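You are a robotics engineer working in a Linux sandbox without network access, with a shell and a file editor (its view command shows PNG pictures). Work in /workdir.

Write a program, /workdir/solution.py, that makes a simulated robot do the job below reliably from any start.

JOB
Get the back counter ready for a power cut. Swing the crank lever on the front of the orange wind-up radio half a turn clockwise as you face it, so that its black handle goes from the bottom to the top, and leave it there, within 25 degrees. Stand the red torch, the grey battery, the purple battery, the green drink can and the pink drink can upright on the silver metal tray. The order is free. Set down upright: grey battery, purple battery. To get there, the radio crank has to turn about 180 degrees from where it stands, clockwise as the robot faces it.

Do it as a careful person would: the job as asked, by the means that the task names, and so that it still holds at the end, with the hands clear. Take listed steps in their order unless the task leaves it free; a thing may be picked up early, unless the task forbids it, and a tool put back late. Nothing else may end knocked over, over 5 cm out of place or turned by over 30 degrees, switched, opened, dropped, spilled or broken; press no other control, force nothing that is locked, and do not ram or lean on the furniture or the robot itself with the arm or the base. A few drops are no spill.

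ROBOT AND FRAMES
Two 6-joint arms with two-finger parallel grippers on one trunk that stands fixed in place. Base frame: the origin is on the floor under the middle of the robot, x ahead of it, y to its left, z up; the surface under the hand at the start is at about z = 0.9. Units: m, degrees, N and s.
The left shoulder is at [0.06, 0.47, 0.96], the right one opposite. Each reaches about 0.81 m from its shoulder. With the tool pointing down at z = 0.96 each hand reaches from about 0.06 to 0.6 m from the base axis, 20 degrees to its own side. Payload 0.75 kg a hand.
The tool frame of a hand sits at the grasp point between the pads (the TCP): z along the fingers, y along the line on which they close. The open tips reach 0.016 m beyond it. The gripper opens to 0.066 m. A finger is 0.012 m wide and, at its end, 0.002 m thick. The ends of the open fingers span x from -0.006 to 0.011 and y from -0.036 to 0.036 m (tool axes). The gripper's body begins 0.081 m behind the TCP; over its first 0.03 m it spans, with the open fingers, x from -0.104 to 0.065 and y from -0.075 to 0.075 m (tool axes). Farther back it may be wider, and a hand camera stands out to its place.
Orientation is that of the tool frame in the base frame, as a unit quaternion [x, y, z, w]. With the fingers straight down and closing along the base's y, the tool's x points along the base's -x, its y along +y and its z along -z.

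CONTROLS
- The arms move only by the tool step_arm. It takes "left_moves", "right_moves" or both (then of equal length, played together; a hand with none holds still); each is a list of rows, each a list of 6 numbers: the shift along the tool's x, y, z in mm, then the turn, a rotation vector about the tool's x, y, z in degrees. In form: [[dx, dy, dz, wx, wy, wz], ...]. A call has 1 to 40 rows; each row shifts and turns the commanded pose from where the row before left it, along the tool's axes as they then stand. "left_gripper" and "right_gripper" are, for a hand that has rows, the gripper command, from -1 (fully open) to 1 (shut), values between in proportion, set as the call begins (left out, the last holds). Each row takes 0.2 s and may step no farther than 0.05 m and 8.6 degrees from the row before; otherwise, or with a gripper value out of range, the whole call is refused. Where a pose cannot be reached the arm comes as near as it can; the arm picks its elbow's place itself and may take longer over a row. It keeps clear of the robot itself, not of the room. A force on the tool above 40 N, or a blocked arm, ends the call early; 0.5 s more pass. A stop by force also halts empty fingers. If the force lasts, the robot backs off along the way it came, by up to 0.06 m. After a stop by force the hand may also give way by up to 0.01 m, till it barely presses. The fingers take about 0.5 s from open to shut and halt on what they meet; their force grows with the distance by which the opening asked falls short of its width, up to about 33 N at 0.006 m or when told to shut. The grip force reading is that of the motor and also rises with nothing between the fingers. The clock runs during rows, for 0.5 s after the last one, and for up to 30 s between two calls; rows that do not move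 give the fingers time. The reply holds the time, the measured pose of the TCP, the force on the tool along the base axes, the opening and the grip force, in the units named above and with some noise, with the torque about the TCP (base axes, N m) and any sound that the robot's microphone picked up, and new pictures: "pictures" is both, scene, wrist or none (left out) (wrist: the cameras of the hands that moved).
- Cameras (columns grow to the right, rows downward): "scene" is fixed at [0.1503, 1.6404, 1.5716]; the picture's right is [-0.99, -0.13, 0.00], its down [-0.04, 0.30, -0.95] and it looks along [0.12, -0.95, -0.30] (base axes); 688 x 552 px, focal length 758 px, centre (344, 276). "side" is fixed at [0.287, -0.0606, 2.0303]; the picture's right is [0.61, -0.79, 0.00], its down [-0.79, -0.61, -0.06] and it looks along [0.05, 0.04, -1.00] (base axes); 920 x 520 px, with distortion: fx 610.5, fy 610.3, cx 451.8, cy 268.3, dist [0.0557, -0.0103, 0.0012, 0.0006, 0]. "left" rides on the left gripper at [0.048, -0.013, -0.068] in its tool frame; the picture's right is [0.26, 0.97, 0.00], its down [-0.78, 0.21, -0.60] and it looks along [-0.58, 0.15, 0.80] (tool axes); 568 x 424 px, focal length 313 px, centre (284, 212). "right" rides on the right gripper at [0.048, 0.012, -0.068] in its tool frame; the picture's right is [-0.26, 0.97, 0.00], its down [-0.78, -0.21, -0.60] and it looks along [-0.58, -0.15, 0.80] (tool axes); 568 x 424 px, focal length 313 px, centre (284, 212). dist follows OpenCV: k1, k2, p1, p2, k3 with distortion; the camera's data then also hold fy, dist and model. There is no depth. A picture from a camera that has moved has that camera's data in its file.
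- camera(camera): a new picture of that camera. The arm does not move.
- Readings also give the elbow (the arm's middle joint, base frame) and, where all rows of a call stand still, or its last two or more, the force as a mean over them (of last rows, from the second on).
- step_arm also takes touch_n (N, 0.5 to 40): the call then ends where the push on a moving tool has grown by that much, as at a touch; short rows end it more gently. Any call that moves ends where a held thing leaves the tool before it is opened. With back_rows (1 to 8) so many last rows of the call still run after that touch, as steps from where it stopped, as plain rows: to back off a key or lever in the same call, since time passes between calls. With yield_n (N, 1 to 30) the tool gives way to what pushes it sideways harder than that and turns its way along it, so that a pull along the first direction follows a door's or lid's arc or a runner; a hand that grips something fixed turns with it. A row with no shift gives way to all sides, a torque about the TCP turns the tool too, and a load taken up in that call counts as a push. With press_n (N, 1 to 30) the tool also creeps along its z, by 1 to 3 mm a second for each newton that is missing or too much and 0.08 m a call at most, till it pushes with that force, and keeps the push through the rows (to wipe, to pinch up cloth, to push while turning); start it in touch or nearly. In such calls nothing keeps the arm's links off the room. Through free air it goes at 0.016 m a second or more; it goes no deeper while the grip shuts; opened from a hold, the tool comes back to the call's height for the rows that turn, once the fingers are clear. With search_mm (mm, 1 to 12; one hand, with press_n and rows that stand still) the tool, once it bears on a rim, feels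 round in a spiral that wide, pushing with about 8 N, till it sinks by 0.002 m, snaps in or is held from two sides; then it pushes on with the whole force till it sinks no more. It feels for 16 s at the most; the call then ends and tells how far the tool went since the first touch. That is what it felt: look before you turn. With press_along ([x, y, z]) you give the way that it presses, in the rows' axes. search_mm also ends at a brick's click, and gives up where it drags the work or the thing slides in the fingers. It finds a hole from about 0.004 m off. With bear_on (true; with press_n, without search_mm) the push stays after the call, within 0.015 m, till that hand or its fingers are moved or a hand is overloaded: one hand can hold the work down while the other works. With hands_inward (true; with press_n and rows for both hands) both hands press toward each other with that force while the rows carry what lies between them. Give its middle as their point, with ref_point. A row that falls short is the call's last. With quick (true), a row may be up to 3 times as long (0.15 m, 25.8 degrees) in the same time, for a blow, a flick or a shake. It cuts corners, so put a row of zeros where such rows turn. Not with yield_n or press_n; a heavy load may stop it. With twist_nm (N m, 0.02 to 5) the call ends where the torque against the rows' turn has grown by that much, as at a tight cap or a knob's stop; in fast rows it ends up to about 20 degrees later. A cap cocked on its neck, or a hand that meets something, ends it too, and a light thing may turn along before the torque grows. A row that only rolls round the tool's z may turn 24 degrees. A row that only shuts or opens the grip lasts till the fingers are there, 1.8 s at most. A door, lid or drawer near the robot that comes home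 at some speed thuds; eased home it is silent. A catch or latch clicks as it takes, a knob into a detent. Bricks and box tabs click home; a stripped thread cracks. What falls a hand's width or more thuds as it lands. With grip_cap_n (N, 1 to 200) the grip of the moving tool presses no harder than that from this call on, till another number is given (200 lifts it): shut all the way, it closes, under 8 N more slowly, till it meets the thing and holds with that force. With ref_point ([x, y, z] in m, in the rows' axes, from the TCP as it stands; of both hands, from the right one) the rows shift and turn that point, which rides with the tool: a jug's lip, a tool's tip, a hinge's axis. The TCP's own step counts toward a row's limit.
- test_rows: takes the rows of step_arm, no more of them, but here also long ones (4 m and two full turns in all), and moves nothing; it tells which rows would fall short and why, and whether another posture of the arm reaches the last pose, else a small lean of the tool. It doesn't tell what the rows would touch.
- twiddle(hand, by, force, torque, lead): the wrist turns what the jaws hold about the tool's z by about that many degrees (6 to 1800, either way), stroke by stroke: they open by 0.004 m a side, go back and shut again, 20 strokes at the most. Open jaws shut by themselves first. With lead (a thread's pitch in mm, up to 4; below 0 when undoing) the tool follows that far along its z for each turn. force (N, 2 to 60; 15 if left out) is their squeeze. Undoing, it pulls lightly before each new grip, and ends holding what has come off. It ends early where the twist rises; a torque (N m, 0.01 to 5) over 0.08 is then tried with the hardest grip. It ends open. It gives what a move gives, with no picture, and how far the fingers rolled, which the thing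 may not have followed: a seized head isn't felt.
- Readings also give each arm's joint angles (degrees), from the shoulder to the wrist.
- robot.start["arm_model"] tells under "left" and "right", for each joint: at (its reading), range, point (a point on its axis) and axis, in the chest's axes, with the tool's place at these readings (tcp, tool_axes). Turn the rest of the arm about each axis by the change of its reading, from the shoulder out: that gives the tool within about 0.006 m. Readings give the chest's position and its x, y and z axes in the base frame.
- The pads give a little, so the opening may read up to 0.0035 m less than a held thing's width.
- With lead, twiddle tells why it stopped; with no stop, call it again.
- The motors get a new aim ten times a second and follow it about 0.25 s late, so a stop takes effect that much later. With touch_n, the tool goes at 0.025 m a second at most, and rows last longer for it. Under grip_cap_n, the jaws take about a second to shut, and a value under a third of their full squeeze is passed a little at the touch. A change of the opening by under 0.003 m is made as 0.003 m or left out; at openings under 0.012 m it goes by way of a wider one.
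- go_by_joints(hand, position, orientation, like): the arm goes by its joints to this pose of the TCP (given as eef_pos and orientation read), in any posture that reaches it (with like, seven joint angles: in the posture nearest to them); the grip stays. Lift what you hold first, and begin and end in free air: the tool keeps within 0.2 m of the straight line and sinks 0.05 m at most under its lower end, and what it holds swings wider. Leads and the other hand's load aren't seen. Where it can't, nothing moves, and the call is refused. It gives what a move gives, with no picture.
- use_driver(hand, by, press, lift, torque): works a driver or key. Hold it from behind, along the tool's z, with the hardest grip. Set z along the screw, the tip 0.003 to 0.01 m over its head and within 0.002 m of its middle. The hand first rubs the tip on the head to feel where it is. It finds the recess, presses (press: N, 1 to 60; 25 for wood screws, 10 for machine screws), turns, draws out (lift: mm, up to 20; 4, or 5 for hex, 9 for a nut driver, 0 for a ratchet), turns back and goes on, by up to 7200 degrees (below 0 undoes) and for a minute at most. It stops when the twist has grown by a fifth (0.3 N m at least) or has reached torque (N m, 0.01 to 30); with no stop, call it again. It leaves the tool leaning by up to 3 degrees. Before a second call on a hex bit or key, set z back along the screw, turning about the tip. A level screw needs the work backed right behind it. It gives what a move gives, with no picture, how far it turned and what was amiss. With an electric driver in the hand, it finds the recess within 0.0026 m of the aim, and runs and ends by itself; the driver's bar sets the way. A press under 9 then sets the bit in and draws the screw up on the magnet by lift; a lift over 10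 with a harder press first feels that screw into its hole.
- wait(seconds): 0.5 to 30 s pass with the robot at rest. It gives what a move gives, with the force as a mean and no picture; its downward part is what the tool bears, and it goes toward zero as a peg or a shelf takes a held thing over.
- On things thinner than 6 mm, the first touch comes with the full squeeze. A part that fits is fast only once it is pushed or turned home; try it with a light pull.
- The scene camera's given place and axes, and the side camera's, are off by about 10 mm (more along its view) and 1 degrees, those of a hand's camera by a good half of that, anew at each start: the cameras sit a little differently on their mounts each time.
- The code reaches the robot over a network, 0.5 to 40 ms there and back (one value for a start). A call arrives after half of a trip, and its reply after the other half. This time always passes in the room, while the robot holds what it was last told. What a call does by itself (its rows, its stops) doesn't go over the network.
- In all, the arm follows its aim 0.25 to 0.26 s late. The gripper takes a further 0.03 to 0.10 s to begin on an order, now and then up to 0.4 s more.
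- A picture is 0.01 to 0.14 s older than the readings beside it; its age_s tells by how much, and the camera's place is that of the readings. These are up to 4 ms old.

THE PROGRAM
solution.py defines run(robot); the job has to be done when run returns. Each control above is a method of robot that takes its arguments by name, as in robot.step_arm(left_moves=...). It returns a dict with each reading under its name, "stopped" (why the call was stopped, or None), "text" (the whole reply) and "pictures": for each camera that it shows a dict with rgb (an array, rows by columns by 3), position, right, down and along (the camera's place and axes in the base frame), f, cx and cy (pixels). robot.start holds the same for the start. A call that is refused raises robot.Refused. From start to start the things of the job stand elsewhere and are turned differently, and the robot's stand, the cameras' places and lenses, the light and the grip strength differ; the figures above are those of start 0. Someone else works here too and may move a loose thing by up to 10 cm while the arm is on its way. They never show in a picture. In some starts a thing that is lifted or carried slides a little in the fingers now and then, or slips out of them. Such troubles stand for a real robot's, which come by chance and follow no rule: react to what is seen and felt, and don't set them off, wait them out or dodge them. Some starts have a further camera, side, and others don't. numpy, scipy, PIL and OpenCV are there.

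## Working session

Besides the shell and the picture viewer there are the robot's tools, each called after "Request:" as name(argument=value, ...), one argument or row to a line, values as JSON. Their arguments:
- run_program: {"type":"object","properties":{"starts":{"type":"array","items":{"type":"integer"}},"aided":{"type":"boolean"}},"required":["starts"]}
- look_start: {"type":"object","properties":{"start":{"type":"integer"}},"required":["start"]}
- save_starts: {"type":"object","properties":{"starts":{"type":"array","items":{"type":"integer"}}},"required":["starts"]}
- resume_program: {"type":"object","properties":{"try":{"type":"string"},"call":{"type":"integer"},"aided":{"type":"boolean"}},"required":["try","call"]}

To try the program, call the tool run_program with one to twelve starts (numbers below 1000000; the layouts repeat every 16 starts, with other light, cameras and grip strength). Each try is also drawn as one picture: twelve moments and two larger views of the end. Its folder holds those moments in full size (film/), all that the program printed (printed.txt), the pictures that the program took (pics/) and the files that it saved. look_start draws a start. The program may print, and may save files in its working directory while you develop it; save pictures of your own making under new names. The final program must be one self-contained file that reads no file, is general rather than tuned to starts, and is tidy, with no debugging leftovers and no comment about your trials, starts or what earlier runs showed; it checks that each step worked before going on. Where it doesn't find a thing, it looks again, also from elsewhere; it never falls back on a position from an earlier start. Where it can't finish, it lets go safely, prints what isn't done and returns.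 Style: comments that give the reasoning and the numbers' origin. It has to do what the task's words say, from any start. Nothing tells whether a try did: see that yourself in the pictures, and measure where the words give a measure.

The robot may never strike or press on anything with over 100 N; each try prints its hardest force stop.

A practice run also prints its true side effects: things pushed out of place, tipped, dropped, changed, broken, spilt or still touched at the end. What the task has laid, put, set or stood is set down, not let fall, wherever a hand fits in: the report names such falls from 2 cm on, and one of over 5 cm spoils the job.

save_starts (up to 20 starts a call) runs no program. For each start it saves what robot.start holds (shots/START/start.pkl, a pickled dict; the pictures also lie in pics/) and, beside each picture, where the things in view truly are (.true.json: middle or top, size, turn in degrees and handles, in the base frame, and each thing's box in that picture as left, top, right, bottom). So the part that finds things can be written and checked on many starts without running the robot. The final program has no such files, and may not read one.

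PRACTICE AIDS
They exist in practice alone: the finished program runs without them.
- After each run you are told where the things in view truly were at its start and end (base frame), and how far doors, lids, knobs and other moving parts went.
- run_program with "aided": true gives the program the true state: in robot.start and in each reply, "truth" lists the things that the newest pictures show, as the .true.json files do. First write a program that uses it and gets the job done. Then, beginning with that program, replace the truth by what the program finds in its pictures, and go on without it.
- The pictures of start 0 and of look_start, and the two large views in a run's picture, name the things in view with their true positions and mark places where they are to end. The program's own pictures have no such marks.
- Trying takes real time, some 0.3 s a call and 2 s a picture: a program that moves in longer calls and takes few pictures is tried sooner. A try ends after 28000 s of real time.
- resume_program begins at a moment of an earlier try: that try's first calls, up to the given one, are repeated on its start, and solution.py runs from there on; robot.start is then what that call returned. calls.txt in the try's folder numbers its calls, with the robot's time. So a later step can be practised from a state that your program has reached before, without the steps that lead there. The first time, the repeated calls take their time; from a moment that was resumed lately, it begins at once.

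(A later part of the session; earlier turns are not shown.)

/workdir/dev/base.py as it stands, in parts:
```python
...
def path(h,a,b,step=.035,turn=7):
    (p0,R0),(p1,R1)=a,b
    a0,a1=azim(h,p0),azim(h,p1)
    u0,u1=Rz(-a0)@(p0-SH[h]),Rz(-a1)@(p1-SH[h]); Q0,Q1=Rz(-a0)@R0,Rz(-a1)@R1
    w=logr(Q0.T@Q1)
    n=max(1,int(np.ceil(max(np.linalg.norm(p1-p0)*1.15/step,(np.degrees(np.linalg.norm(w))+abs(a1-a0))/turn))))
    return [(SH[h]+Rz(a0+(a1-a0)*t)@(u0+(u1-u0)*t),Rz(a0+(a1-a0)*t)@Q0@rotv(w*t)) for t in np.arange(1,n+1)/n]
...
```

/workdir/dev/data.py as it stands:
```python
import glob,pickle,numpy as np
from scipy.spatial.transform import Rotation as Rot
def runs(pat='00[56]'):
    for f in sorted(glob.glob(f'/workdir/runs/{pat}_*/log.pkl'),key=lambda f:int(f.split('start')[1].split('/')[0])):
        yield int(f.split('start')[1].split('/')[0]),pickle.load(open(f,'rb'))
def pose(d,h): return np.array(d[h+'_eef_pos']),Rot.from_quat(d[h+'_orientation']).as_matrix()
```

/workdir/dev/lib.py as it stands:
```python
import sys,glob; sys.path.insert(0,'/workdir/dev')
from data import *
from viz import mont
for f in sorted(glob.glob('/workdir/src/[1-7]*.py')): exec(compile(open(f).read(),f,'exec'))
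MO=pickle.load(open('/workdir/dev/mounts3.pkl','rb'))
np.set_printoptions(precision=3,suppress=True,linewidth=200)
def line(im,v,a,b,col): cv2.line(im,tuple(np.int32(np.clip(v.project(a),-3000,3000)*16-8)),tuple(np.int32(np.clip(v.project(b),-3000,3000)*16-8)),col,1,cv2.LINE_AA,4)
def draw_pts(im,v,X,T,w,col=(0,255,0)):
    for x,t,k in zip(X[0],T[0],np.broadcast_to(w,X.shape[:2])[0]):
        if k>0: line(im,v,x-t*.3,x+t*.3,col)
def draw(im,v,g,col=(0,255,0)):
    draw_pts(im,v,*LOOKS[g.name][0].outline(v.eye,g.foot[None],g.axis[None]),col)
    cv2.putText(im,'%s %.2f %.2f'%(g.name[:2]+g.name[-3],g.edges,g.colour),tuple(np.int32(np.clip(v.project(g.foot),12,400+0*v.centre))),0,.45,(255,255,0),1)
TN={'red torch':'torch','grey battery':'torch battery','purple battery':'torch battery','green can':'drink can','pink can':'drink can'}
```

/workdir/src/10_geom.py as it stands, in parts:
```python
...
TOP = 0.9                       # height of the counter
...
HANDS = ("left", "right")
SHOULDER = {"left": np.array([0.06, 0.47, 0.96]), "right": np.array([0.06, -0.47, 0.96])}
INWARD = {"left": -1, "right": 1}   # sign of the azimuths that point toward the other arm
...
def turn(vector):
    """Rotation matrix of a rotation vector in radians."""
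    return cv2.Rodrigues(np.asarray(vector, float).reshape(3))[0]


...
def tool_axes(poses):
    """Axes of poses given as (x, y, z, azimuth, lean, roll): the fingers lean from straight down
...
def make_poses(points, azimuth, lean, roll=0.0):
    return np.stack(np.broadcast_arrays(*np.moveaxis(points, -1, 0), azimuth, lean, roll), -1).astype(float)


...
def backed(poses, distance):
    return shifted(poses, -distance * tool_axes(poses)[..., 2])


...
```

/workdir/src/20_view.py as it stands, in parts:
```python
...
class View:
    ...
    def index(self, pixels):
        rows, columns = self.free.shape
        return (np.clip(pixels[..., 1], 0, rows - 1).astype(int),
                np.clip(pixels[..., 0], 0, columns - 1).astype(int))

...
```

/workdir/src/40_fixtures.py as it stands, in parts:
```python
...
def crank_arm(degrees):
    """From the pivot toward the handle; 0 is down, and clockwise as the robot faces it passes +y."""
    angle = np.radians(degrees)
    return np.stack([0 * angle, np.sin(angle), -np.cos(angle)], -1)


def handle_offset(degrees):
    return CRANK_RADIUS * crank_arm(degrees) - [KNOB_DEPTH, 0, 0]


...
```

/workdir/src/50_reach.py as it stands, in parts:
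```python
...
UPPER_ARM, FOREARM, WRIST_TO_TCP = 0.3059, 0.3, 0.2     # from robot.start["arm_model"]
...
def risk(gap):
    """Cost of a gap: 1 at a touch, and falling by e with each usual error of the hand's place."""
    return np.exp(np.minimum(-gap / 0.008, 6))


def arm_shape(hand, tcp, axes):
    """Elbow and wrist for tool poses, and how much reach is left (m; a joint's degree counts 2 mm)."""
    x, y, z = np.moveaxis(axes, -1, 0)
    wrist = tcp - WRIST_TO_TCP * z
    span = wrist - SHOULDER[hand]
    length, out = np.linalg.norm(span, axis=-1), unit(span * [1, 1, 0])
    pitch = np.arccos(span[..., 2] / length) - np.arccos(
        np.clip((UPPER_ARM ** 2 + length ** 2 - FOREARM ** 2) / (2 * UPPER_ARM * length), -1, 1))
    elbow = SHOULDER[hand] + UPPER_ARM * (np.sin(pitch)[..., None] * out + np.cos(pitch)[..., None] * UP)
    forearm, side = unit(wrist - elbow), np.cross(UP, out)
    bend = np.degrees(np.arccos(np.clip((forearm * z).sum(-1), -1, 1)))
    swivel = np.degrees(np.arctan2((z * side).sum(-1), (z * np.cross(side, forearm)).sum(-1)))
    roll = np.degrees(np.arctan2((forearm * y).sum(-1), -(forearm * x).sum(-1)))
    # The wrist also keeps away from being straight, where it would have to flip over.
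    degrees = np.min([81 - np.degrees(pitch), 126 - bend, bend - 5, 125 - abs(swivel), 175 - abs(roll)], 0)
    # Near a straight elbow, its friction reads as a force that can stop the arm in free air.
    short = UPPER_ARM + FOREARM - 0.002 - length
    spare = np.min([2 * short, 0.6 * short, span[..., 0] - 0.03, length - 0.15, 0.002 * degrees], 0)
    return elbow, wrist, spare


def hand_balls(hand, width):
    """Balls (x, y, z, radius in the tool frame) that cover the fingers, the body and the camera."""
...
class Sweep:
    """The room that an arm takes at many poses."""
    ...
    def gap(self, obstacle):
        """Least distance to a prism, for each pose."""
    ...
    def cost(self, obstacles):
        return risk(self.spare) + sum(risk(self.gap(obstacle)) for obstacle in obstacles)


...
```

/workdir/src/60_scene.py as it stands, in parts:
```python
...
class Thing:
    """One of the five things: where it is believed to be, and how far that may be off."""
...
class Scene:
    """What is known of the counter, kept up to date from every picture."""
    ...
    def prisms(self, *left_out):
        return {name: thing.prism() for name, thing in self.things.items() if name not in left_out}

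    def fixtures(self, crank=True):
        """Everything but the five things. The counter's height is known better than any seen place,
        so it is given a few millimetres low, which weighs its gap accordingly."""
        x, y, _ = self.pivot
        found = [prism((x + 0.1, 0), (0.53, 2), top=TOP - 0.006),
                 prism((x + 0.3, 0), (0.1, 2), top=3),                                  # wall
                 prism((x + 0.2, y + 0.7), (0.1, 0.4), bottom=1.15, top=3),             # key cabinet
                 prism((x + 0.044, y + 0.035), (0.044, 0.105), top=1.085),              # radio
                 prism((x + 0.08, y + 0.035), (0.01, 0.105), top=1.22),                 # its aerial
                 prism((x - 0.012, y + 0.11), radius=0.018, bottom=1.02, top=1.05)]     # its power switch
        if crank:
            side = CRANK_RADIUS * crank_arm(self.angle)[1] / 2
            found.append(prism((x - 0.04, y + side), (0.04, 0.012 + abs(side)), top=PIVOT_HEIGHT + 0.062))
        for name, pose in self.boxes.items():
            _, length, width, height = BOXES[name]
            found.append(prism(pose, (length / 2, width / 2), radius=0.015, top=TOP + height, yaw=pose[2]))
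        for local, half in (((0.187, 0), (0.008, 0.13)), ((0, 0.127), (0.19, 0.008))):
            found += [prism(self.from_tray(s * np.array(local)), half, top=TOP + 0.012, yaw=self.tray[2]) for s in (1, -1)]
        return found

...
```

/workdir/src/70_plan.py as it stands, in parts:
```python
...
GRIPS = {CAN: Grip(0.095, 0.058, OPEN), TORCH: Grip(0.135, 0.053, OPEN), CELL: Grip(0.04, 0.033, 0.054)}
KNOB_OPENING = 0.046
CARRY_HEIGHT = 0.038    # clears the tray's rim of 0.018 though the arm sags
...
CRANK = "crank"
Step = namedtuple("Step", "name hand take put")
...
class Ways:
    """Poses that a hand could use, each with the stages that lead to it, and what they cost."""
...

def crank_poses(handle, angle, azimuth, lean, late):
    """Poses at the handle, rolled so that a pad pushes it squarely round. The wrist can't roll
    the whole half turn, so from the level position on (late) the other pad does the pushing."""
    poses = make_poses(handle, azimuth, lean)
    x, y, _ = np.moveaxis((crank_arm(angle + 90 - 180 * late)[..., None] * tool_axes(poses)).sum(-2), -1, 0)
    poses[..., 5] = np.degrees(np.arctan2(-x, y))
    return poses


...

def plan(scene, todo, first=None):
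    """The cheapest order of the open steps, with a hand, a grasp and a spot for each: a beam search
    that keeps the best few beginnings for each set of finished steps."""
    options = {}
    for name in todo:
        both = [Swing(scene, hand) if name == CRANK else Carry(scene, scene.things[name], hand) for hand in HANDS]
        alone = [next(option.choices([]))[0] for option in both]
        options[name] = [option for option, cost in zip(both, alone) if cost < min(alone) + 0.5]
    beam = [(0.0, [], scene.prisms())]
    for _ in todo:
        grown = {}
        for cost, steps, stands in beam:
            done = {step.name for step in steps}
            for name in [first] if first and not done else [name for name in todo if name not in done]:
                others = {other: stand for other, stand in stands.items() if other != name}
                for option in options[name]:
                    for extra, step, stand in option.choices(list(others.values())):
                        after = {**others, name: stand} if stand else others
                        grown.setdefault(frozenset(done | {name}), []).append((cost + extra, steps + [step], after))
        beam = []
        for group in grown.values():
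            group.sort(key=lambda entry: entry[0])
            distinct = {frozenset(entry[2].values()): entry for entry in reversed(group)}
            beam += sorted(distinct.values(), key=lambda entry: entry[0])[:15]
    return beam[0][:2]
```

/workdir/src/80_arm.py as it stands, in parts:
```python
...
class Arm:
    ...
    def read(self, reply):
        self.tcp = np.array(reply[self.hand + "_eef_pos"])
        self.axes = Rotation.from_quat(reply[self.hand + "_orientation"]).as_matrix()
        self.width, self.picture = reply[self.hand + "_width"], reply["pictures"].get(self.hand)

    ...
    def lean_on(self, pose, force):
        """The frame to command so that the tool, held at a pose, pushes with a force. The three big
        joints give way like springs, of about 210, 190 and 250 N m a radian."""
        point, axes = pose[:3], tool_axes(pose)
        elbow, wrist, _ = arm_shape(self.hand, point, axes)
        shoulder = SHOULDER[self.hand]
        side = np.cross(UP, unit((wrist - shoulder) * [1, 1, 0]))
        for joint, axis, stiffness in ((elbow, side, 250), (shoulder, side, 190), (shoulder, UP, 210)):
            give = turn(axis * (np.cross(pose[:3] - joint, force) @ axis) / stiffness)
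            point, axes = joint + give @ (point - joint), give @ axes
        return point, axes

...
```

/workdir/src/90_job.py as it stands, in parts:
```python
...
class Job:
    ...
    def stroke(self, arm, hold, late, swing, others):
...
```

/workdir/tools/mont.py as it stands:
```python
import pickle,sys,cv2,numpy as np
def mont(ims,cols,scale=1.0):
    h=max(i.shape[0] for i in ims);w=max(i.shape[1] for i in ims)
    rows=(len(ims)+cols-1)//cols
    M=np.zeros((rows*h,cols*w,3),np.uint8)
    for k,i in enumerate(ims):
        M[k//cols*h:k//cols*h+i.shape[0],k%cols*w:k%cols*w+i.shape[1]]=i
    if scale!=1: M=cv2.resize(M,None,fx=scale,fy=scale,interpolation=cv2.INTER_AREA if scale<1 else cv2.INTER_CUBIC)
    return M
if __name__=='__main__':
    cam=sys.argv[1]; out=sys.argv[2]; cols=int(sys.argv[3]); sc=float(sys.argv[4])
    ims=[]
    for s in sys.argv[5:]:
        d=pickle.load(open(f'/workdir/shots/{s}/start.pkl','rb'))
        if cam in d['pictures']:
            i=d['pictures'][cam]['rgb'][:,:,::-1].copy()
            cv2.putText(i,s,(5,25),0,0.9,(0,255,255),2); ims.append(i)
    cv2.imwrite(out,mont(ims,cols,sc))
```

View /workdir/view/a.png

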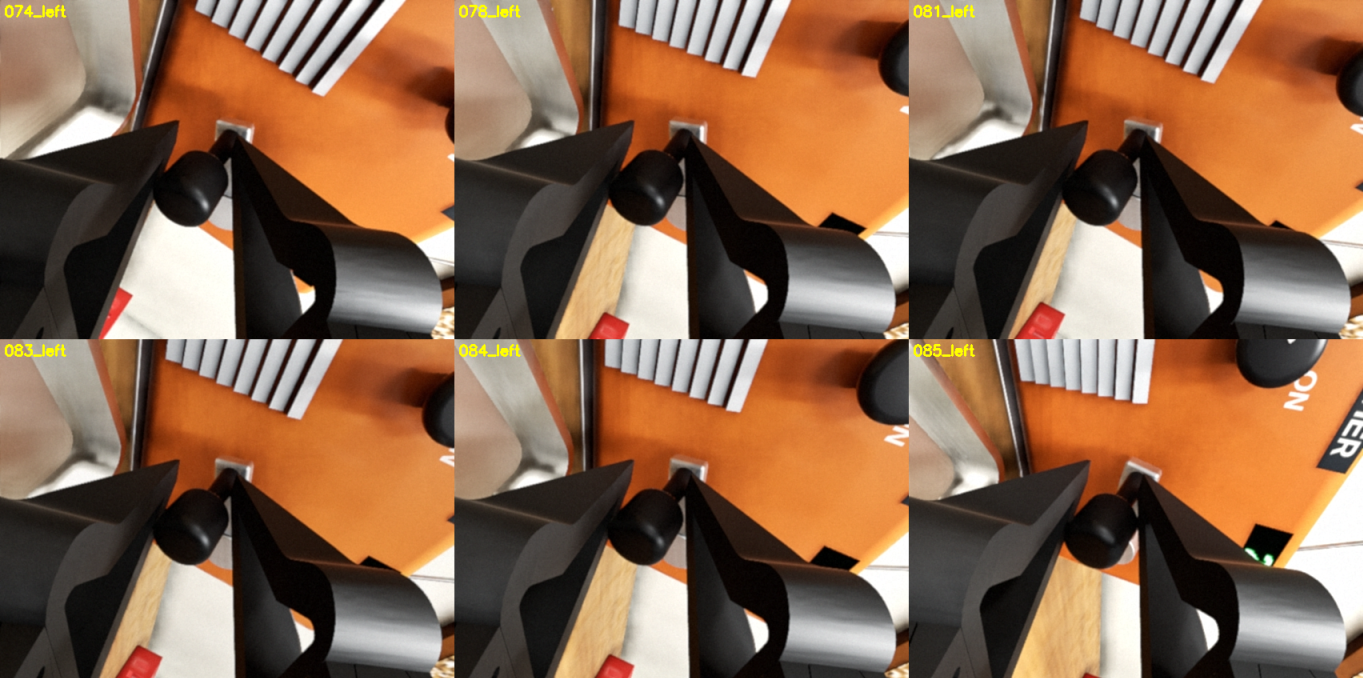

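```bash
cd /workdir && cp -r src src_v1 && python - <<'E'
import re
def sub(path,old,new,cnt=1):
    s=open(path).read(); assert old in s,(path,old[:60]); open(path,'w').write(s.replace(old,new,cnt))
# arm_shape takes poses, with the roll unwrapped
sub('src/50_reach.py','''def arm_shape(hand, tcp, axes):
    """Elbow and wrist for tool poses, and how much reach is left (m; a joint's degree counts 2 mm)."""
    x, y, z = np.moveaxis(axes, -1, 0)
    wrist = tcp - WRIST_TO_TCP * z
''','''def arm_shape(hand, poses):
    """Elbow and wrist for tool poses, and how much reach is left (m; a joint's degree counts 2 mm)."""
    x, y, z = np.moveaxis(tool_axes(poses * [1, 1, 1, 1, 1, 0]), -1, 0)
    wrist = poses[..., :3] - WRIST_TO_TCP * z
''')
sub('src/50_reach.py','''    roll = np.degrees(np.arctan2((forearm * y).sum(-1), -(forearm * x).sum(-1)))
''','''    roll = np.degrees(np.arctan2((forearm * y).sum(-1), -(forearm * x).sum(-1))) + poses[..., 5]
''')
sub('src/50_reach.py','arm_shape(hand, tcp, axes)\n        forearm','arm_shape(hand, poses)\n        forearm')
sub('src/80_arm.py','arm_shape(self.hand, point, axes)','arm_shape(self.hand, pose)')
s=open('src/70_plan.py').read()
a,b=s.index('def crank_poses'),s.index('def plan(')
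s=s[:a]+'''def crank_poses(handle, angle, azimuth, lean, skew):
    """Poses at the handle. It doesn't spin on its lever, so the hand has to roll along with it or
    it would roll out of the pads. With no skew, a pad faces the way that the handle goes."""
    poses, lever = make_poses(handle, azimuth, lean), angle + skew
    x, y, _ = np.moveaxis((crank_arm(lever)[..., None] * tool_axes(poses)).sum(-2), -1, 0)
    poses[..., 5] = lever + (np.degrees(np.arctan2(y, x)) - lever + 180) % 360 - 180
    return poses


def crank_lookout(pose):
    """Drawn back from the handle and upright, where the camera sees it with the radio's panels."""
    return backed(make_poses(pose[..., :3], pose[..., 3], np.minimum(pose[..., 4], 58)), 0.075)


class Stroke:
    """The ways for one hand to turn the crank through a part of its half turn.

    Far out, the shoulder is too soft to lift a stiff crank against its own friction. So the wrist
    stays where it is as far as it can and swings the hand, and that friction helps to hold it."""

    def __init__(self, scene, hand, start, end):
        self.angles = np.linspace(start, end, 5)
        angles, share = self.angles[:, None], np.linspace(0, 1, 5)[:, None]
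        handle = scene.pivot + handle_offset(angles)
        azimuth, veer, lean, side, skew = np.mgrid[-12:43:6, -20:21:10, 35:81:5, 0:2, -30:31:15].reshape(5, -1)
        drop = np.cos(np.radians(lean)) - (handle - handle[0])[..., 2] / WRIST_TO_TCP
        poses = crank_poses(handle, angles, INWARD[hand] * azimuth + share * veer, np.degrees(np.arccos(drop)), skew - 180 * side)
        _, wrist, spare = arm_shape(hand, poses)
        stretch = np.linalg.norm(wrist - SHOULDER[hand], axis=-1)
        slant = abs(tool_axes(poses)[..., 0, 1]).max(0)     # of the pads against the handle's axis
        awkward = (0.3 * (np.maximum(stretch.max(0) - 0.53, 0) / 0.06) ** 2 + 4 * abs(np.diff(stretch, axis=0)).sum(0)
                   + 0.15 * (slant / 0.4) ** 4 + 0.04 * (skew / 30) ** 2 + 0.03 * (veer / 20) ** 2
                   + 0.03 * ((poses[2, :, 4] - 60) / 20) ** 2 + 0.03 * (azimuth / 30) ** 2)
        best = np.argsort(awkward + risk(spare.min(0)))[:600]
        self.paths, self.skews = poses[:, best], (skew - 180 * side)[best]
        stages = [*self.paths, *backed(self.paths[[0, -1]], 0.05), crank_lookout(self.paths[0])]
        self.ways = Ways(hand, stages, KNOB_OPENING, scene.fixtures(crank=False), awkward[best])

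    def choose(self, others):
        k = self.ways.cost(others).argmin()
        self.path, self.skew = self.paths[:, k], self.skews[k]

    def pose(self, handle, angle):
        """The chosen pose for the handle at a point and an angle."""
        share = (angle - self.angles[0]) / (self.angles[-1] - self.angles[0])
        azimuth, lean = (np.interp(share, np.linspace(0, 1, 5), self.path[:, k]) for k in (3, 4))
        return crank_poses(handle, angle, azimuth, lean, self.skew)


def strokes(scene, hand):
    """What is left of the half turn, in strokes short enough for the wrist's roll."""
    ends = np.linspace(scene.angle, 180, 2 + int(abs(180 - scene.angle) / 70))
    return (Stroke(scene, hand, start, end) for start, end in zip(ends, ends[1:]))


class Swing:
    """What it costs one hand to turn the crank to the top."""

    def __init__(self, scene, hand):
        self.hand, self.strokes = hand, list(strokes(scene, hand))

    def choices(self, others):
        yield sum(stroke.ways.cost(others).min() for stroke in self.strokes), Step(CRANK, self.hand, None, None), None


'''+s[b:]
open('src/70_plan.py','w').write(s)
E
cat dev/p1.py; python - <<'E'
import pickle
L=pickle.load(open('/workdir/dev/layouts.pkl','rb')); print(type(L), list(L.items())[11] if isinstance(L,dict) else L[11])
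E
```

```text
from lib import *
import time
L=pickle.load(open('dev/layouts.pkl','rb')); par=int(sys.argv[1])
def mkscene(l):
    sc=Scene(); sc.tray=l['tray']; sc.pivot=l['pivot']
    sc.boxes={'basket':np.r_[sc.pivot[:2]+[-.1,-.64],np.pi/2],'cash box':np.r_[sc.pivot[:2]+[-.01,.78],0]}
    sc.things={n:Thing(n,p,.015) for n,p in l['things'].items()}; return sc
if __name__=='__main__':
  for n,(s,l) in enumerate(L.items()):
    if n%2!=par: continue
    sc=mkscene(l); t0=time.time()
    c,steps=plan(sc,[CRANK,*LOOKS])
    print(s,'cost %.2f %.1fs'%(c,time.time()-t0))
    for st in steps:
        oth=list(sc.prisms(st.name).values())
        if st.name==CRANK:
            sw=Swing(sc,st.hand); print('   crank',st.hand,' '.join('%d/%d'%tuple(sw.hold(a,oth)[3:5]) for a in(0,45,90,135,180)),'%.2f'%next(sw.choices(oth))[0]); sc.angle=180; continue
        so=LOOKS[st.name][0]; B=hand_balls(st.hand,GRIPS[so].opening); o=''
        for p in(st.take,st.put):
            S=Sweep(st.hand,np.array([p,above(so,p),lookout(so,p)]),B)
            o+=' | sw %3d gapT %3d gapF %3d spare %3d'%(to_polar(st.hand,p)[3],1000*min(S.gap(x).min() for x in oth),1000*min(S.gap(x).min() for x in sc.fixtures()),1000*S.spare.min())
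        P=find_route(st.hand,shifted(st.take,CARRY_HEIGHT*UP),shifted(st.put,CARRY_HEIGHT*UP),np.r_[hand_balls(st.hand,GRIPS[so].width),[[*(tool_axes(st.take).T@(UP*(z-GRIPS[so].height))),so.radius] for z in np.linspace(.5*so.radius,so.height-.5*so.radius,5)]],oth+sc.fixtures(),sc.edge())
        S=Sweep(st.hand,P,np.r_[hand_balls(st.hand,GRIPS[so].width),[[*(tool_axes(st.take).T@(UP*(z-GRIPS[so].height))),so.radius] for z in np.linspace(.5*so.radius,so.height-.5*so.radius,5)]])
        print('   %-7s'%st.name[:6],st.hand[0],'lean',int(st.take[4]),(sc.to_tray(st.put)*1000).round(),o,'| route rise %d gap %d'%(1000*(P[:,2].max()-P[-1,2]),1000*min(S.gap(x).min() for x in oth)))
        sc.things[st.name].place=at_height(st.put,TOP); sc.things[st.name].error=.01
<class 'dict'> (13, {'tray': array([0.486     , 0.162     , 0.33161256]), 'pivot': array([0.735, 0.09 , 0.985]), 'things': {'red torch': array([ 0.511, -0.193,  0.9  ]), 'grey battery': array([ 0.55 , -0.272,  0.9  ]), 'purple battery': array([ 0.59 , -0.151,  0.9  ]), 'green can': array([0.358, 0.552, 0.9  ]), 'pink can': array([0.414, 0.413, 0.9  ])}})
```

```bash
cd /workdir && export OMP_NUM_THREADS=1 OPENBLAS_NUM_THREADS=1 && sed -i 's/-.64\],np.pi\/2\]/-.64],0]/' dev/p1.py && cat > dev/p2.py <<'E'
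from lib import *
import time
L=pickle.load(open('dev/layouts.pkl','rb'))
def mkscene(l):
    sc=Scene(); sc.tray=l['tray']; sc.pivot=l['pivot']
    sc.boxes={'basket':np.r_[sc.pivot[:2]+[-.1,-.64],0],'cash box':np.r_[sc.pivot[:2]+[-.01,.78],0]}
    sc.things={n:Thing(n,p,.015) for n,p in l['things'].items()}; return sc
if __name__=='__main__':
  for s,l in sorted(L.items()):
    sc=mkscene(l); t0=time.time(); oth=list(sc.prisms().values())
    sw=[Swing(sc,h) for h in HANDS]; cs=[next(x.choices(oth))[0] for x in sw]; w=sw[int(np.argmin(cs))]
    print(s,sc.pivot[:2],w.hand,np.round(cs,2),'%.1fs'%(time.time()-t0))
    for st in w.strokes:
        st.choose(oth); P=st.path; S=Sweep(w.hand,P,hand_balls(w.hand,KNOB_OPENING)); _,wr,sp=arm_shape(w.hand,P); ln=np.linalg.norm(wr-SHOULDER[w.hand],axis=-1)
        F=sc.fixtures(False)
        print('    c %.2f az %3d>%3d lean %d>%d skew %4d len %.3f>%.3f spare %2d slant %.2f gap rim %3d fix %3d things %3d'%(st.ways.cost(oth).min(),P[0,3],P[-1,3],P[0,4],P[-1,4],st.skew,ln[0],ln[-1],1000*sp.min(),abs(tool_axes(P)[:,0,1]).max(),1000*min(S.gap(x).min() for x in F[-4:]),1000*min(S.gap(x).min() for x in F[:-4]),1000*min(S.gap(x).min() for x in oth)))
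E
python dev/p2.py
```

```text
1 [ 0.735 -0.16 ] right [1218.91    0.94] 0.3s
    c 0.59 az   0> 10 lean 54>63 skew  -15 len 0.550>0.547 spare 30 slant 0.23 gap rim   7 fix  21 things  43
    c 0.22 az  12>  2 lean 65>80 skew -195 len 0.541>0.545 spare 35 slant 0.26 gap rim  20 fix  31 things  49
    c 0.13 az   6> -4 lean 80>87 skew -180 len 0.537>0.529 spare 34 slant 0.20 gap rim  54 fix  46 things  62
2 [ 0.735 -0.16 ] right [1244.87    0.6 ] 0.3s
    c 0.25 az   6> 16 lean 54>63 skew    0 len 0.541>0.540 spare 29 slant 0.30 gap rim  22 fix  23 things  98
    c 0.22 az  18>  8 lean 59>75 skew -195 len 0.545>0.539 spare 31 slant 0.32 gap rim  26 fix  39 things 129
    c 0.13 az   6> -4 lean 80>87 skew -180 len 0.537>0.529 spare 34 slant 0.20 gap rim  41 fix  46 things 129
3 [0.685 0.09 ] left [   0.92 1011.29] 0.3s
    c 0.60 az -12>  8 lean 54>63 skew    0 len 0.535>0.534 spare 41 slant 0.35 gap rim   8 fix  23 things  62
    c 0.22 az  12> 12 lean 65>80 skew  -30 len 0.541>0.533 spare 37 slant 0.18 gap rim  24 fix  35 things  82
    c 0.10 az   0>-10 lean 70>77 skew -165 len 0.515>0.518 spare 51 slant 0.25 gap rim  62 fix  45 things  67
5 [ 0.685 -0.11 ] right [37.58  0.59] 0.3s
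    c 0.30 az   0> 10 lean 54>63 skew  -15 len 0.542>0.542 spare 34 slant 0.23 gap rim  16 fix  21 things 131
    c 0.18 az  18>  8 lean 59>75 skew -210 len 0.536>0.535 spare 39 slant 0.26 gap rim  29 fix  29 things 120
    c 0.12 az   6> -4 lean 80>87 skew -180 len 0.534>0.526 spare 41 slant 0.20 gap rim  47 fix  46 things 133
6 [0.685 0.09 ] left [   0.67 1235.34] 0.3s
    c 0.38 az  -6> 14 lean 50>58 skew  -15 len 0.555>0.555 spare 29 slant 0.26 gap rim  16 fix  21 things  67
    c 0.20 az   6>  6 lean 59>75 skew  -30 len 0.534>0.521 spare 41 slant 0.29 gap rim  28 fix  39 things  76
    c 0.10 az   0>-10 lean 70>77 skew -165 len 0.515>0.518 spare 51 slant 0.25 gap rim  62 fix  45 things  88
7 [0.735 0.14 ] left [   0.98 1352.75] 0.3s
    c 0.68 az -12>  8 lean 54>63 skew    0 len 0.545>0.540 spare 35 slant 0.35 gap rim   6 fix  23 things 151
    c 0.20 az   6>  6 lean 65>80 skew  -30 len 0.533>0.522 spare 42 slant 0.21 gap rim  24 fix  35 things 141
    c 0.10 az   0>-10 lean 70>77 skew -165 len 0.523>0.525 spare 39 slant 0.25 gap rim  70 fix  45 things 134
8 [0.735 0.14 ] left [   1.14 1220.18] 0.3s
    c 0.66 az -12>  8 lean 50>58 skew  -30 len 0.557>0.548 spare 28 slant 0.24 gap rim  22 fix  15 things  13
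    c 0.34 az   0> 10 lean 54>71 skew  -30 len 0.542>0.542 spare 37 slant 0.37 gap rim  44 fix  39 things  19
    c 0.13 az  -6> -6 lean 65>72 skew -165 len 0.523>0.538 spare 39 slant 0.25 gap rim  82 fix  46 things  35
9 [0.685 0.04 ] left [1.14 5.17] 0.3s
    c 0.73 az -18>  2 lean 54>63 skew    0 len 0.561>0.554 spare 25 slant 0.41 gap rim  10 fix  24 things  96
    c 0.28 az   0>  0 lean 65>80 skew  -15 len 0.547>0.536 spare 34 slant 0.32 gap rim  20 fix  37 things 110
    c 0.13 az  -6>-16 lean 70>77 skew -180 len 0.536>0.542 spare 37 slant 0.28 gap rim  57 fix  45 things 120
10 [0.685 0.09 ] left [   0.59 1005.47] 0.3s
    c 0.31 az -12>  8 lean 54>63 skew    0 len 0.535>0.534 spare 41 slant 0.35 gap rim  21 fix  23 things  56
    c 0.17 az  12> 12 lean 65>80 skew  -15 len 0.541>0.533 spare 37 slant 0.25 gap rim  27 fix  36 things  79
    c 0.10 az   0>-10 lean 70>77 skew -165 len 0.515>0.518 spare 51 slant 0.25 gap rim  63 fix  45 things  60
11 [ 0.735 -0.06 ] right [48.24  2.51] 0.3s
    c 1.29 az  18> 28 lean 59>67 skew    0 len 0.575>0.581 spare 12 slant 0.31 gap rim   5 fix  17 things  87
    c 0.75 az  30> 20 lean 65>80 skew -195 len 0.586>0.579 spare 10 slant 0.26 gap rim  20 fix  33 things  87
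    c 0.47 az  24>  4 lean 80>87 skew -195 len 0.575>0.576 spare 16 slant 0.29 gap rim  61 fix  44 things 104
12 [0.685 0.14 ] left [   0.38 1216.95] 0.3s
    c 0.15 az  -6> 14 lean 54>63 skew  -15 len 0.513>0.515 spare 51 slant 0.19 gap rim  37 fix  21 things 107
    c 0.12 az  12> 12 lean 65>80 skew  -15 len 0.508>0.499 spare 56 slant 0.25 gap rim  45 fix  36 things 113
    c 0.11 az   0>-10 lean 70>77 skew -165 len 0.484>0.486 spare 38 slant 0.25 gap rim  82 fix  45 things 117
13 [0.735 0.09 ] left [   1.32 1217.26] 0.3s
    c 0.91 az -12>  8 lean 59>67 skew  -15 len 0.563>0.564 spare 23 slant 0.19 gap rim   8 fix  17 things 115
    c 0.27 az   0>  0 lean 70>84 skew  -30 len 0.543>0.535 spare 36 slant 0.20 gap rim  25 fix  27 things 121
    c 0.14 az  -6>-16 lean 70>77 skew -180 len 0.541>0.546 spare 32 slant 0.28 gap rim  67 fix  45 things 126
14 [0.685 0.14 ] left [   0.73 1217.34] 0.3s
    c 0.43 az  -6> 14 lean 54>63 skew  -15 len 0.513>0.515 spare 51 slant 0.19 gap rim  10 fix  21 things 174
    c 0.19 az  12> 12 lean 59>75 skew  -30 len 0.516>0.503 spare 52 slant 0.26 gap rim  26 fix  39 things 171
    c 0.11 az   0>-10 lean 70>77 skew -165 len 0.484>0.486 spare 38 slant 0.25 gap rim  62 fix  45 things 152
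15 [ 0.735 -0.16 ] right [1218.42    0.93] 0.3s
    c 0.57 az  18> 38 lean 50>58 skew    0 len 0.543>0.545 spare 27 slant 0.31 gap rim  10 fix  22 things  40
    c 0.22 az  12>  2 lean 65>80 skew -195 len 0.541>0.545 spare 35 slant 0.26 gap rim  20 fix  31 things  77
    c 0.13 az   6> -4 lean 80>87 skew -180 len 0.537>0.529 spare 34 slant 0.20 gap rim  58 fix  46 things  91
16 [0.685 0.09 ] left [   0.99 1006.29] 0.3s
    c 0.69 az -18>  2 lean 59>67 skew  -15 len 0.517>0.513 spare 30 slant 0.27 gap rim   6 fix  17 things  35
    c 0.20 az   6>  6 lean 65>80 skew  -30 len 0.526>0.516 spare 46 slant 0.21 gap rim  24 fix  35 things  54
    c 0.10 az   0>-10 lean 70>77 skew -165 len 0.515>0.518 spare 51 slant 0.25 gap rim  70 fix  45 things  67
20 [0.685 0.14 ] left [   0.8  1217.91] 0.3s
    c 0.52 az  -6> 14 lean 54>63 skew  -15 len 0.513>0.515 spare 51 slant 0.19 gap rim   7 fix  21 things 179
    c 0.18 az  12> 12 lean 65>80 skew  -30 len 0.508>0.499 spare 56 slant 0.18 gap rim  25 fix  35 things 190
    c 0.11 az   0>-10 lean 70>77 skew -165 len 0.484>0.486 spare 38 slant 0.25 gap rim  66 fix  45 things 183
```

```bash
cd /workdir && export OMP_NUM_THREADS=1 OPENBLAS_NUM_THREADS=1 && cat > dev/p3.py <<'E'
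from p2 import *
for s in (1,3,7,9,11,13,14,16):
    sc=mkscene(L[s]); oth=list(sc.prisms().values()); h='right' if sc.pivot[1]<0 else 'left'
    st=next(strokes(sc,h)); st.choose(oth); B=hand_balls(h,KNOB_OPENING); F=sc.fixtures(False)[-4:]
    g=np.array([[min(Sweep(h,st.path[k:k+1],B[i:i+1]).gap(x)[0] for x in F) for i in range(len(B))] for k in range(5)])
    k,i=np.unravel_index(g.argmin(),g.shape); p=st.path[k]; print(s,h,p,'stage',k,'ball',B[i],'at',p[:3]+tool_axes(p)@B[i,:3],'gap',(1000*g.min(1)).round())
for lean in (40,45,50,55,60):
  for roll in (-30,0,30,45):
    B=hand_balls('right',KNOB_OPENING); p=np.r_[0,0,.935,0,lean,roll]; c=p[:3]+B[:,:3]@tool_axes(p).T; z=c[:,2]-B[:,3]
    print(lean,roll,'tips %.0f finger %.0f body %.0f cam %.0f'%tuple(1000*(np.array([z[:4].min(),z[4:10].min(),z[10:16].min(),z[16:18].min()])-.9)))
E
python dev/p3.py
```

```text
1 right [  0.669  -0.16    0.935   0.     55.    -18.113] stage 0 ball [ 0.001  0.028 -0.005  0.01 ] at [ 0.659 -0.134  0.93 ] gap [ 8. 17. 14. 16. 20.]
3 left [ 0.619  0.115  0.942 -2.    57.311 34.092] stage 2 ball [ 0.002 -0.025  0.009  0.006] at [0.617 0.095 0.924] gap [10. 11.  8. 10. 17.]
7 left [ 0.669  0.153  0.937 -7.    55.594 17.5  ] stage 1 ball [ 0.002 -0.025  0.009  0.006] at [0.668 0.13  0.924] gap [10.  7.  7. 10. 17.]
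9 left [ 0.619  0.075  0.95  -3.    59.977 48.228] stage 3 ball [ 0.002 -0.025  0.009  0.006] at [0.616 0.06  0.928] gap [10. 11. 11. 10. 17.]
11 right [ 0.669 -0.035  0.942 23.    62.192 34.293] stage 2 ball [ 0.002 -0.025  0.009  0.006] at [ 0.677 -0.053  0.924] gap [11.  6.  6.  9. 16.]
13 left [  0.669   0.09    0.935 -12.     60.    -17.364] stage 0 ball [0.002 0.025 0.009 0.006] at [0.677 0.112 0.922] gap [ 8. 13. 11. 15. 20.]
14 left [ 0.619  0.165  0.942  4.    57.311 17.82 ] stage 2 ball [ 0.002 -0.025  0.009  0.006] at [0.623 0.142 0.929] gap [11. 12. 11. 15. 20.]
16 left [  0.619   0.09    0.935 -18.     60.    -17.173] stage 0 ball [0.002 0.025 0.009 0.006] at [0.629 0.111 0.922] gap [ 7. 13. 12. 14. 20.]
40 -30 tips 13 finger 27 body 63 cam 44
40 0 tips 21 finger 37 body 79 cam 43
40 30 tips 13 finger 27 body 63 cam 52
40 45 tips 10 finger 23 body 57 cam 59
45 -30 tips 13 finger 25 body 54 cam 36
45 0 tips 21 finger 36 body 72 cam 35
45 30 tips 13 finger 25 body 54 cam 45
45 45 tips 9 finger 20 body 48 cam 53
50 -30 tips 12 finger 22 body 46 cam 28
50 0 tips 22 finger 34 body 65 cam 27
50 30 tips 12 finger 22 body 46 cam 38
50 45 tips 9 finger 17 body 39 cam 46
55 -30 tips 12 finger 20 body 36 cam 20
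55 0 tips 22 finger 33 body 57 cam 19
55 30 tips 12 finger 20 body 36 cam 30
55 45 tips 8 finger 15 body 29 cam 39
60 -30 tips 12 finger 18 body 27 cam 12
60 0 tips 23 finger 31 body 49 cam 11
60 30 tips 12 finger 18 body 27 cam 23
60 45 tips 8 finger 12 body 20 cam 33
```

```bash
cd /workdir && python - <<'E'
import cv2,glob,sys
sys.path.insert(0,'tools')
from mont import mont
fs=sorted(glob.glob('runs/011_start11/film/*.png'))
print(fs, cv2.imread(fs[0]).shape)
ims=[cv2.imread(f) for f in fs[3:9]]
cv2.imwrite('view/a.png',mont(ims,3,0.75))
E
```

```text
['runs/011_start11/film/00_0s.png', 'runs/011_start11/film/01_44s.png', 'runs/011_start11/film/02_55s.png', 'runs/011_start11/film/03_79s.png', 'runs/011_start11/film/04_95s.png', 'runs/011_start11/film/05_107s.png', 'runs/011_start11/film/06_126s.png', 'runs/011_start11/film/07_142s.png', 'runs/011_start11/film/08_172s.png', 'runs/011_start11/film/09_202s.png', 'runs/011_start11/film/10_225s.png', 'runs/011_start11/film/11_259s.png'] (400, 640, 3)
```

View /workdir/view/a.png

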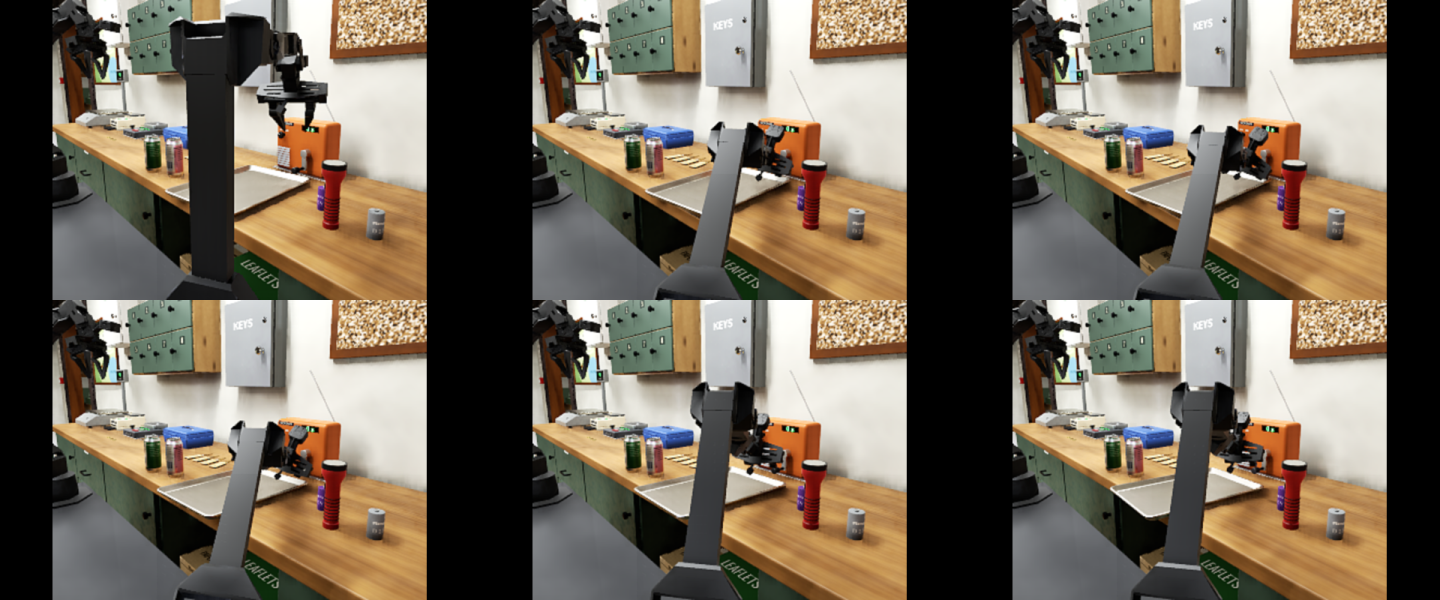

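```bash
cd /workdir && export OMP_NUM_THREADS=1 OPENBLAS_NUM_THREADS=1 && cat > tools/ed.py <<'E'
def sub(path,old,new,cnt=1):
    path='/workdir/'+path; s=open(path).read(); assert old in s,(path,old[:70]); open(path,'w').write(s.replace(old,new,cnt))
def between(path,a,b,new):
    path='/workdir/'+path; s=open(path).read(); i=s.index(a); j=s.index(b,i+1) if b else len(s); open(path,'w').write(s[:i]+new+s[j:])
E
PYTHONPATH=tools python - <<'E'
from ed import *
sub('src/60_scene.py','top=TOP + 0.012, yaw=self.tray[2]','top=TOP + 0.016, yaw=self.tray[2]')
sub('src/70_plan.py','Ways(hand, stages, KNOB_OPENING, scene.fixtures(crank=False)','Ways(hand, stages, 0.028, scene.fixtures(crank=False)')
sub('src/70_plan.py','0.3 * (np.maximum(stretch.max(0) - 0.53, 0) / 0.06) ** 2','0.3 * (np.maximum(stretch.max(0) - 0.53, 0) / 0.06) ** 3')
sub('src/70_plan.py','35:81:5, 0:2','35:80:4, 0:2')
sub('src/70_plan.py','KNOB_OPENING = 0.046','KNOB_OPENING = 0.044')
E
python dev/p2.py | awk 'NR%4==1||NR%4==2' ; python dev/p3.py | head -8
```

```text
1 [ 0.735 -0.16 ] right [1229.31    0.88] 0.3s
    c 0.58 az   6> 16 lean 54>63 skew    0 len 0.541>0.540 spare 29 slant 0.30 gap rim   4 fix  23 things  31
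2 [ 0.735 -0.16 ] right [1339.85    0.58] 0.3s
    c 0.24 az   0> 10 lean 54>63 skew  -15 len 0.550>0.547 spare 30 slant 0.23 gap rim  19 fix  22 things 107
3 [0.685 0.09 ] left [   1.03 1025.5 ] 0.3s
    c 0.72 az -12>  8 lean 54>63 skew    0 len 0.535>0.534 spare 41 slant 0.35 gap rim   5 fix  24 things  62
5 [ 0.685 -0.11 ] right [37.55  0.58] 0.3s
    c 0.30 az   0> 10 lean 54>63 skew  -15 len 0.542>0.542 spare 34 slant 0.23 gap rim  12 fix  22 things 131
6 [0.685 0.09 ] left [   0.68 1255.7 ] 0.3s
    c 0.38 az -12>  8 lean 47>56 skew  -30 len 0.555>0.545 spare 29 slant 0.28 gap rim  19 fix  16 things  67
7 [0.735 0.14 ] left [   1.07 1708.39] 0.3s
    c 0.78 az  -6> 14 lean 59>67 skew    0 len 0.544>0.549 spare 33 slant 0.25 gap rim   2 fix  18 things 157
8 [0.735 0.14 ] left [   1.11 1235.84] 0.3s
    c 0.66 az -12>  8 lean 47>56 skew  -30 len 0.565>0.553 spare 23 slant 0.28 gap rim  18 fix  16 things  17
9 [0.685 0.04 ] left [1.2  5.47] 0.3s
    c 0.81 az -18>  2 lean 54>63 skew    0 len 0.561>0.554 spare 25 slant 0.41 gap rim   6 fix  24 things  96
10 [0.685 0.09 ] left [   0.55 1018.7 ] 0.3s
    c 0.28 az -12>  8 lean 54>63 skew  -15 len 0.535>0.534 spare 41 slant 0.25 gap rim  13 fix  22 things  56
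11 [ 0.735 -0.06 ] right [54.35  2.54] 0.3s
    c 1.41 az  18> 28 lean 59>67 skew    0 len 0.577>0.583 spare 11 slant 0.31 gap rim   1 fix  18 things  87
12 [0.685 0.14 ] left [   0.36 1224.87] 0.4s
    c 0.13 az  -6> 14 lean 54>63 skew  -15 len 0.513>0.515 spare 51 slant 0.19 gap rim  36 fix  22 things 107
13 [0.735 0.09 ] left [   1.42 1224.58] 0.3s
    c 1.07 az -12>  8 lean 59>67 skew    0 len 0.565>0.565 spare 23 slant 0.30 gap rim   2 fix  18 things 115
14 [0.685 0.14 ] left [   1.   1224.34] 0.3s
    c 0.70 az  -6> 14 lean 59>67 skew  -15 len 0.504>0.510 spare 48 slant 0.13 gap rim   5 fix  19 things 175
15 [ 0.735 -0.16 ] right [1227.5     0.87] 0.3s
    c 0.57 az   6> 16 lean 54>63 skew    0 len 0.541>0.540 spare 29 slant 0.30 gap rim   4 fix  23 things  62
16 [0.685 0.09 ] left [   1.   1019.71] 0.3s
    c 0.72 az   6> 16 lean 59>67 skew    0 len 0.562>0.550 spare 25 slant 0.23 gap rim   2 fix  18 things  53
20 [0.685 0.14 ] left [   0.85 1225.97] 0.3s
    c 0.57 az  12> 22 lean 59>67 skew    0 len 0.541>0.532 spare 37 slant 0.21 gap rim   3 fix  18 things 183
1 right [ 0.669 -0.135  0.942 11.    57.311 35.928] stage 2 ball [ 0.001 -0.027 -0.005  0.01 ] at [ 0.66  -0.158  0.93 ] gap [11.  6.  4.  7. 14.]
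3 left [ 0.619  0.115  0.942 -2.    57.311 34.092] stage 2 ball [ 0.002 -0.024  0.009  0.006] at [0.618 0.096 0.924] gap [ 6.  8.  5.  7. 14.]
7 left [ 0.669  0.165  0.942  4.    61.214 33.902] stage 2 ball [ 0.002 -0.024  0.009  0.006] at [0.671 0.146 0.924] gap [ 7.  2.  2.  6. 14.]
9 left [  0.619   0.04    0.935 -18.     55.      0.   ] stage 0 ball [0.002 0.024 0.009 0.006] at [0.632 0.061 0.928] gap [ 6.  7.  7.  7. 14.]
11 right [ 0.669 -0.035  0.942 23.    61.214 34.69 ] stage 2 ball [ 0.002 -0.024  0.009  0.006] at [ 0.677 -0.052  0.924] gap [ 7.  2.  2.  6. 13.]
13 left [ 0.669  0.115  0.942 -2.    61.214 33.07 ] stage 2 ball [ 0.002 -0.024  0.009  0.006] at [0.669 0.096 0.924] gap [ 9.  3.  2. 10. 19.]
14 left [ 0.619  0.175  0.95   9.    63.78  33.633] stage 3 ball [ 0.053 -0.013 -0.076  0.016] at [0.526 0.179 0.937] gap [ 8.  8.  7.  6. 14.]
16 left [ 0.619  0.115  0.942 11.    61.214 34.54 ] stage 2 ball [ 0.002 -0.024  0.009  0.006] at [0.623 0.097 0.924] gap [ 7.  5.  3.  6. 13.]
```

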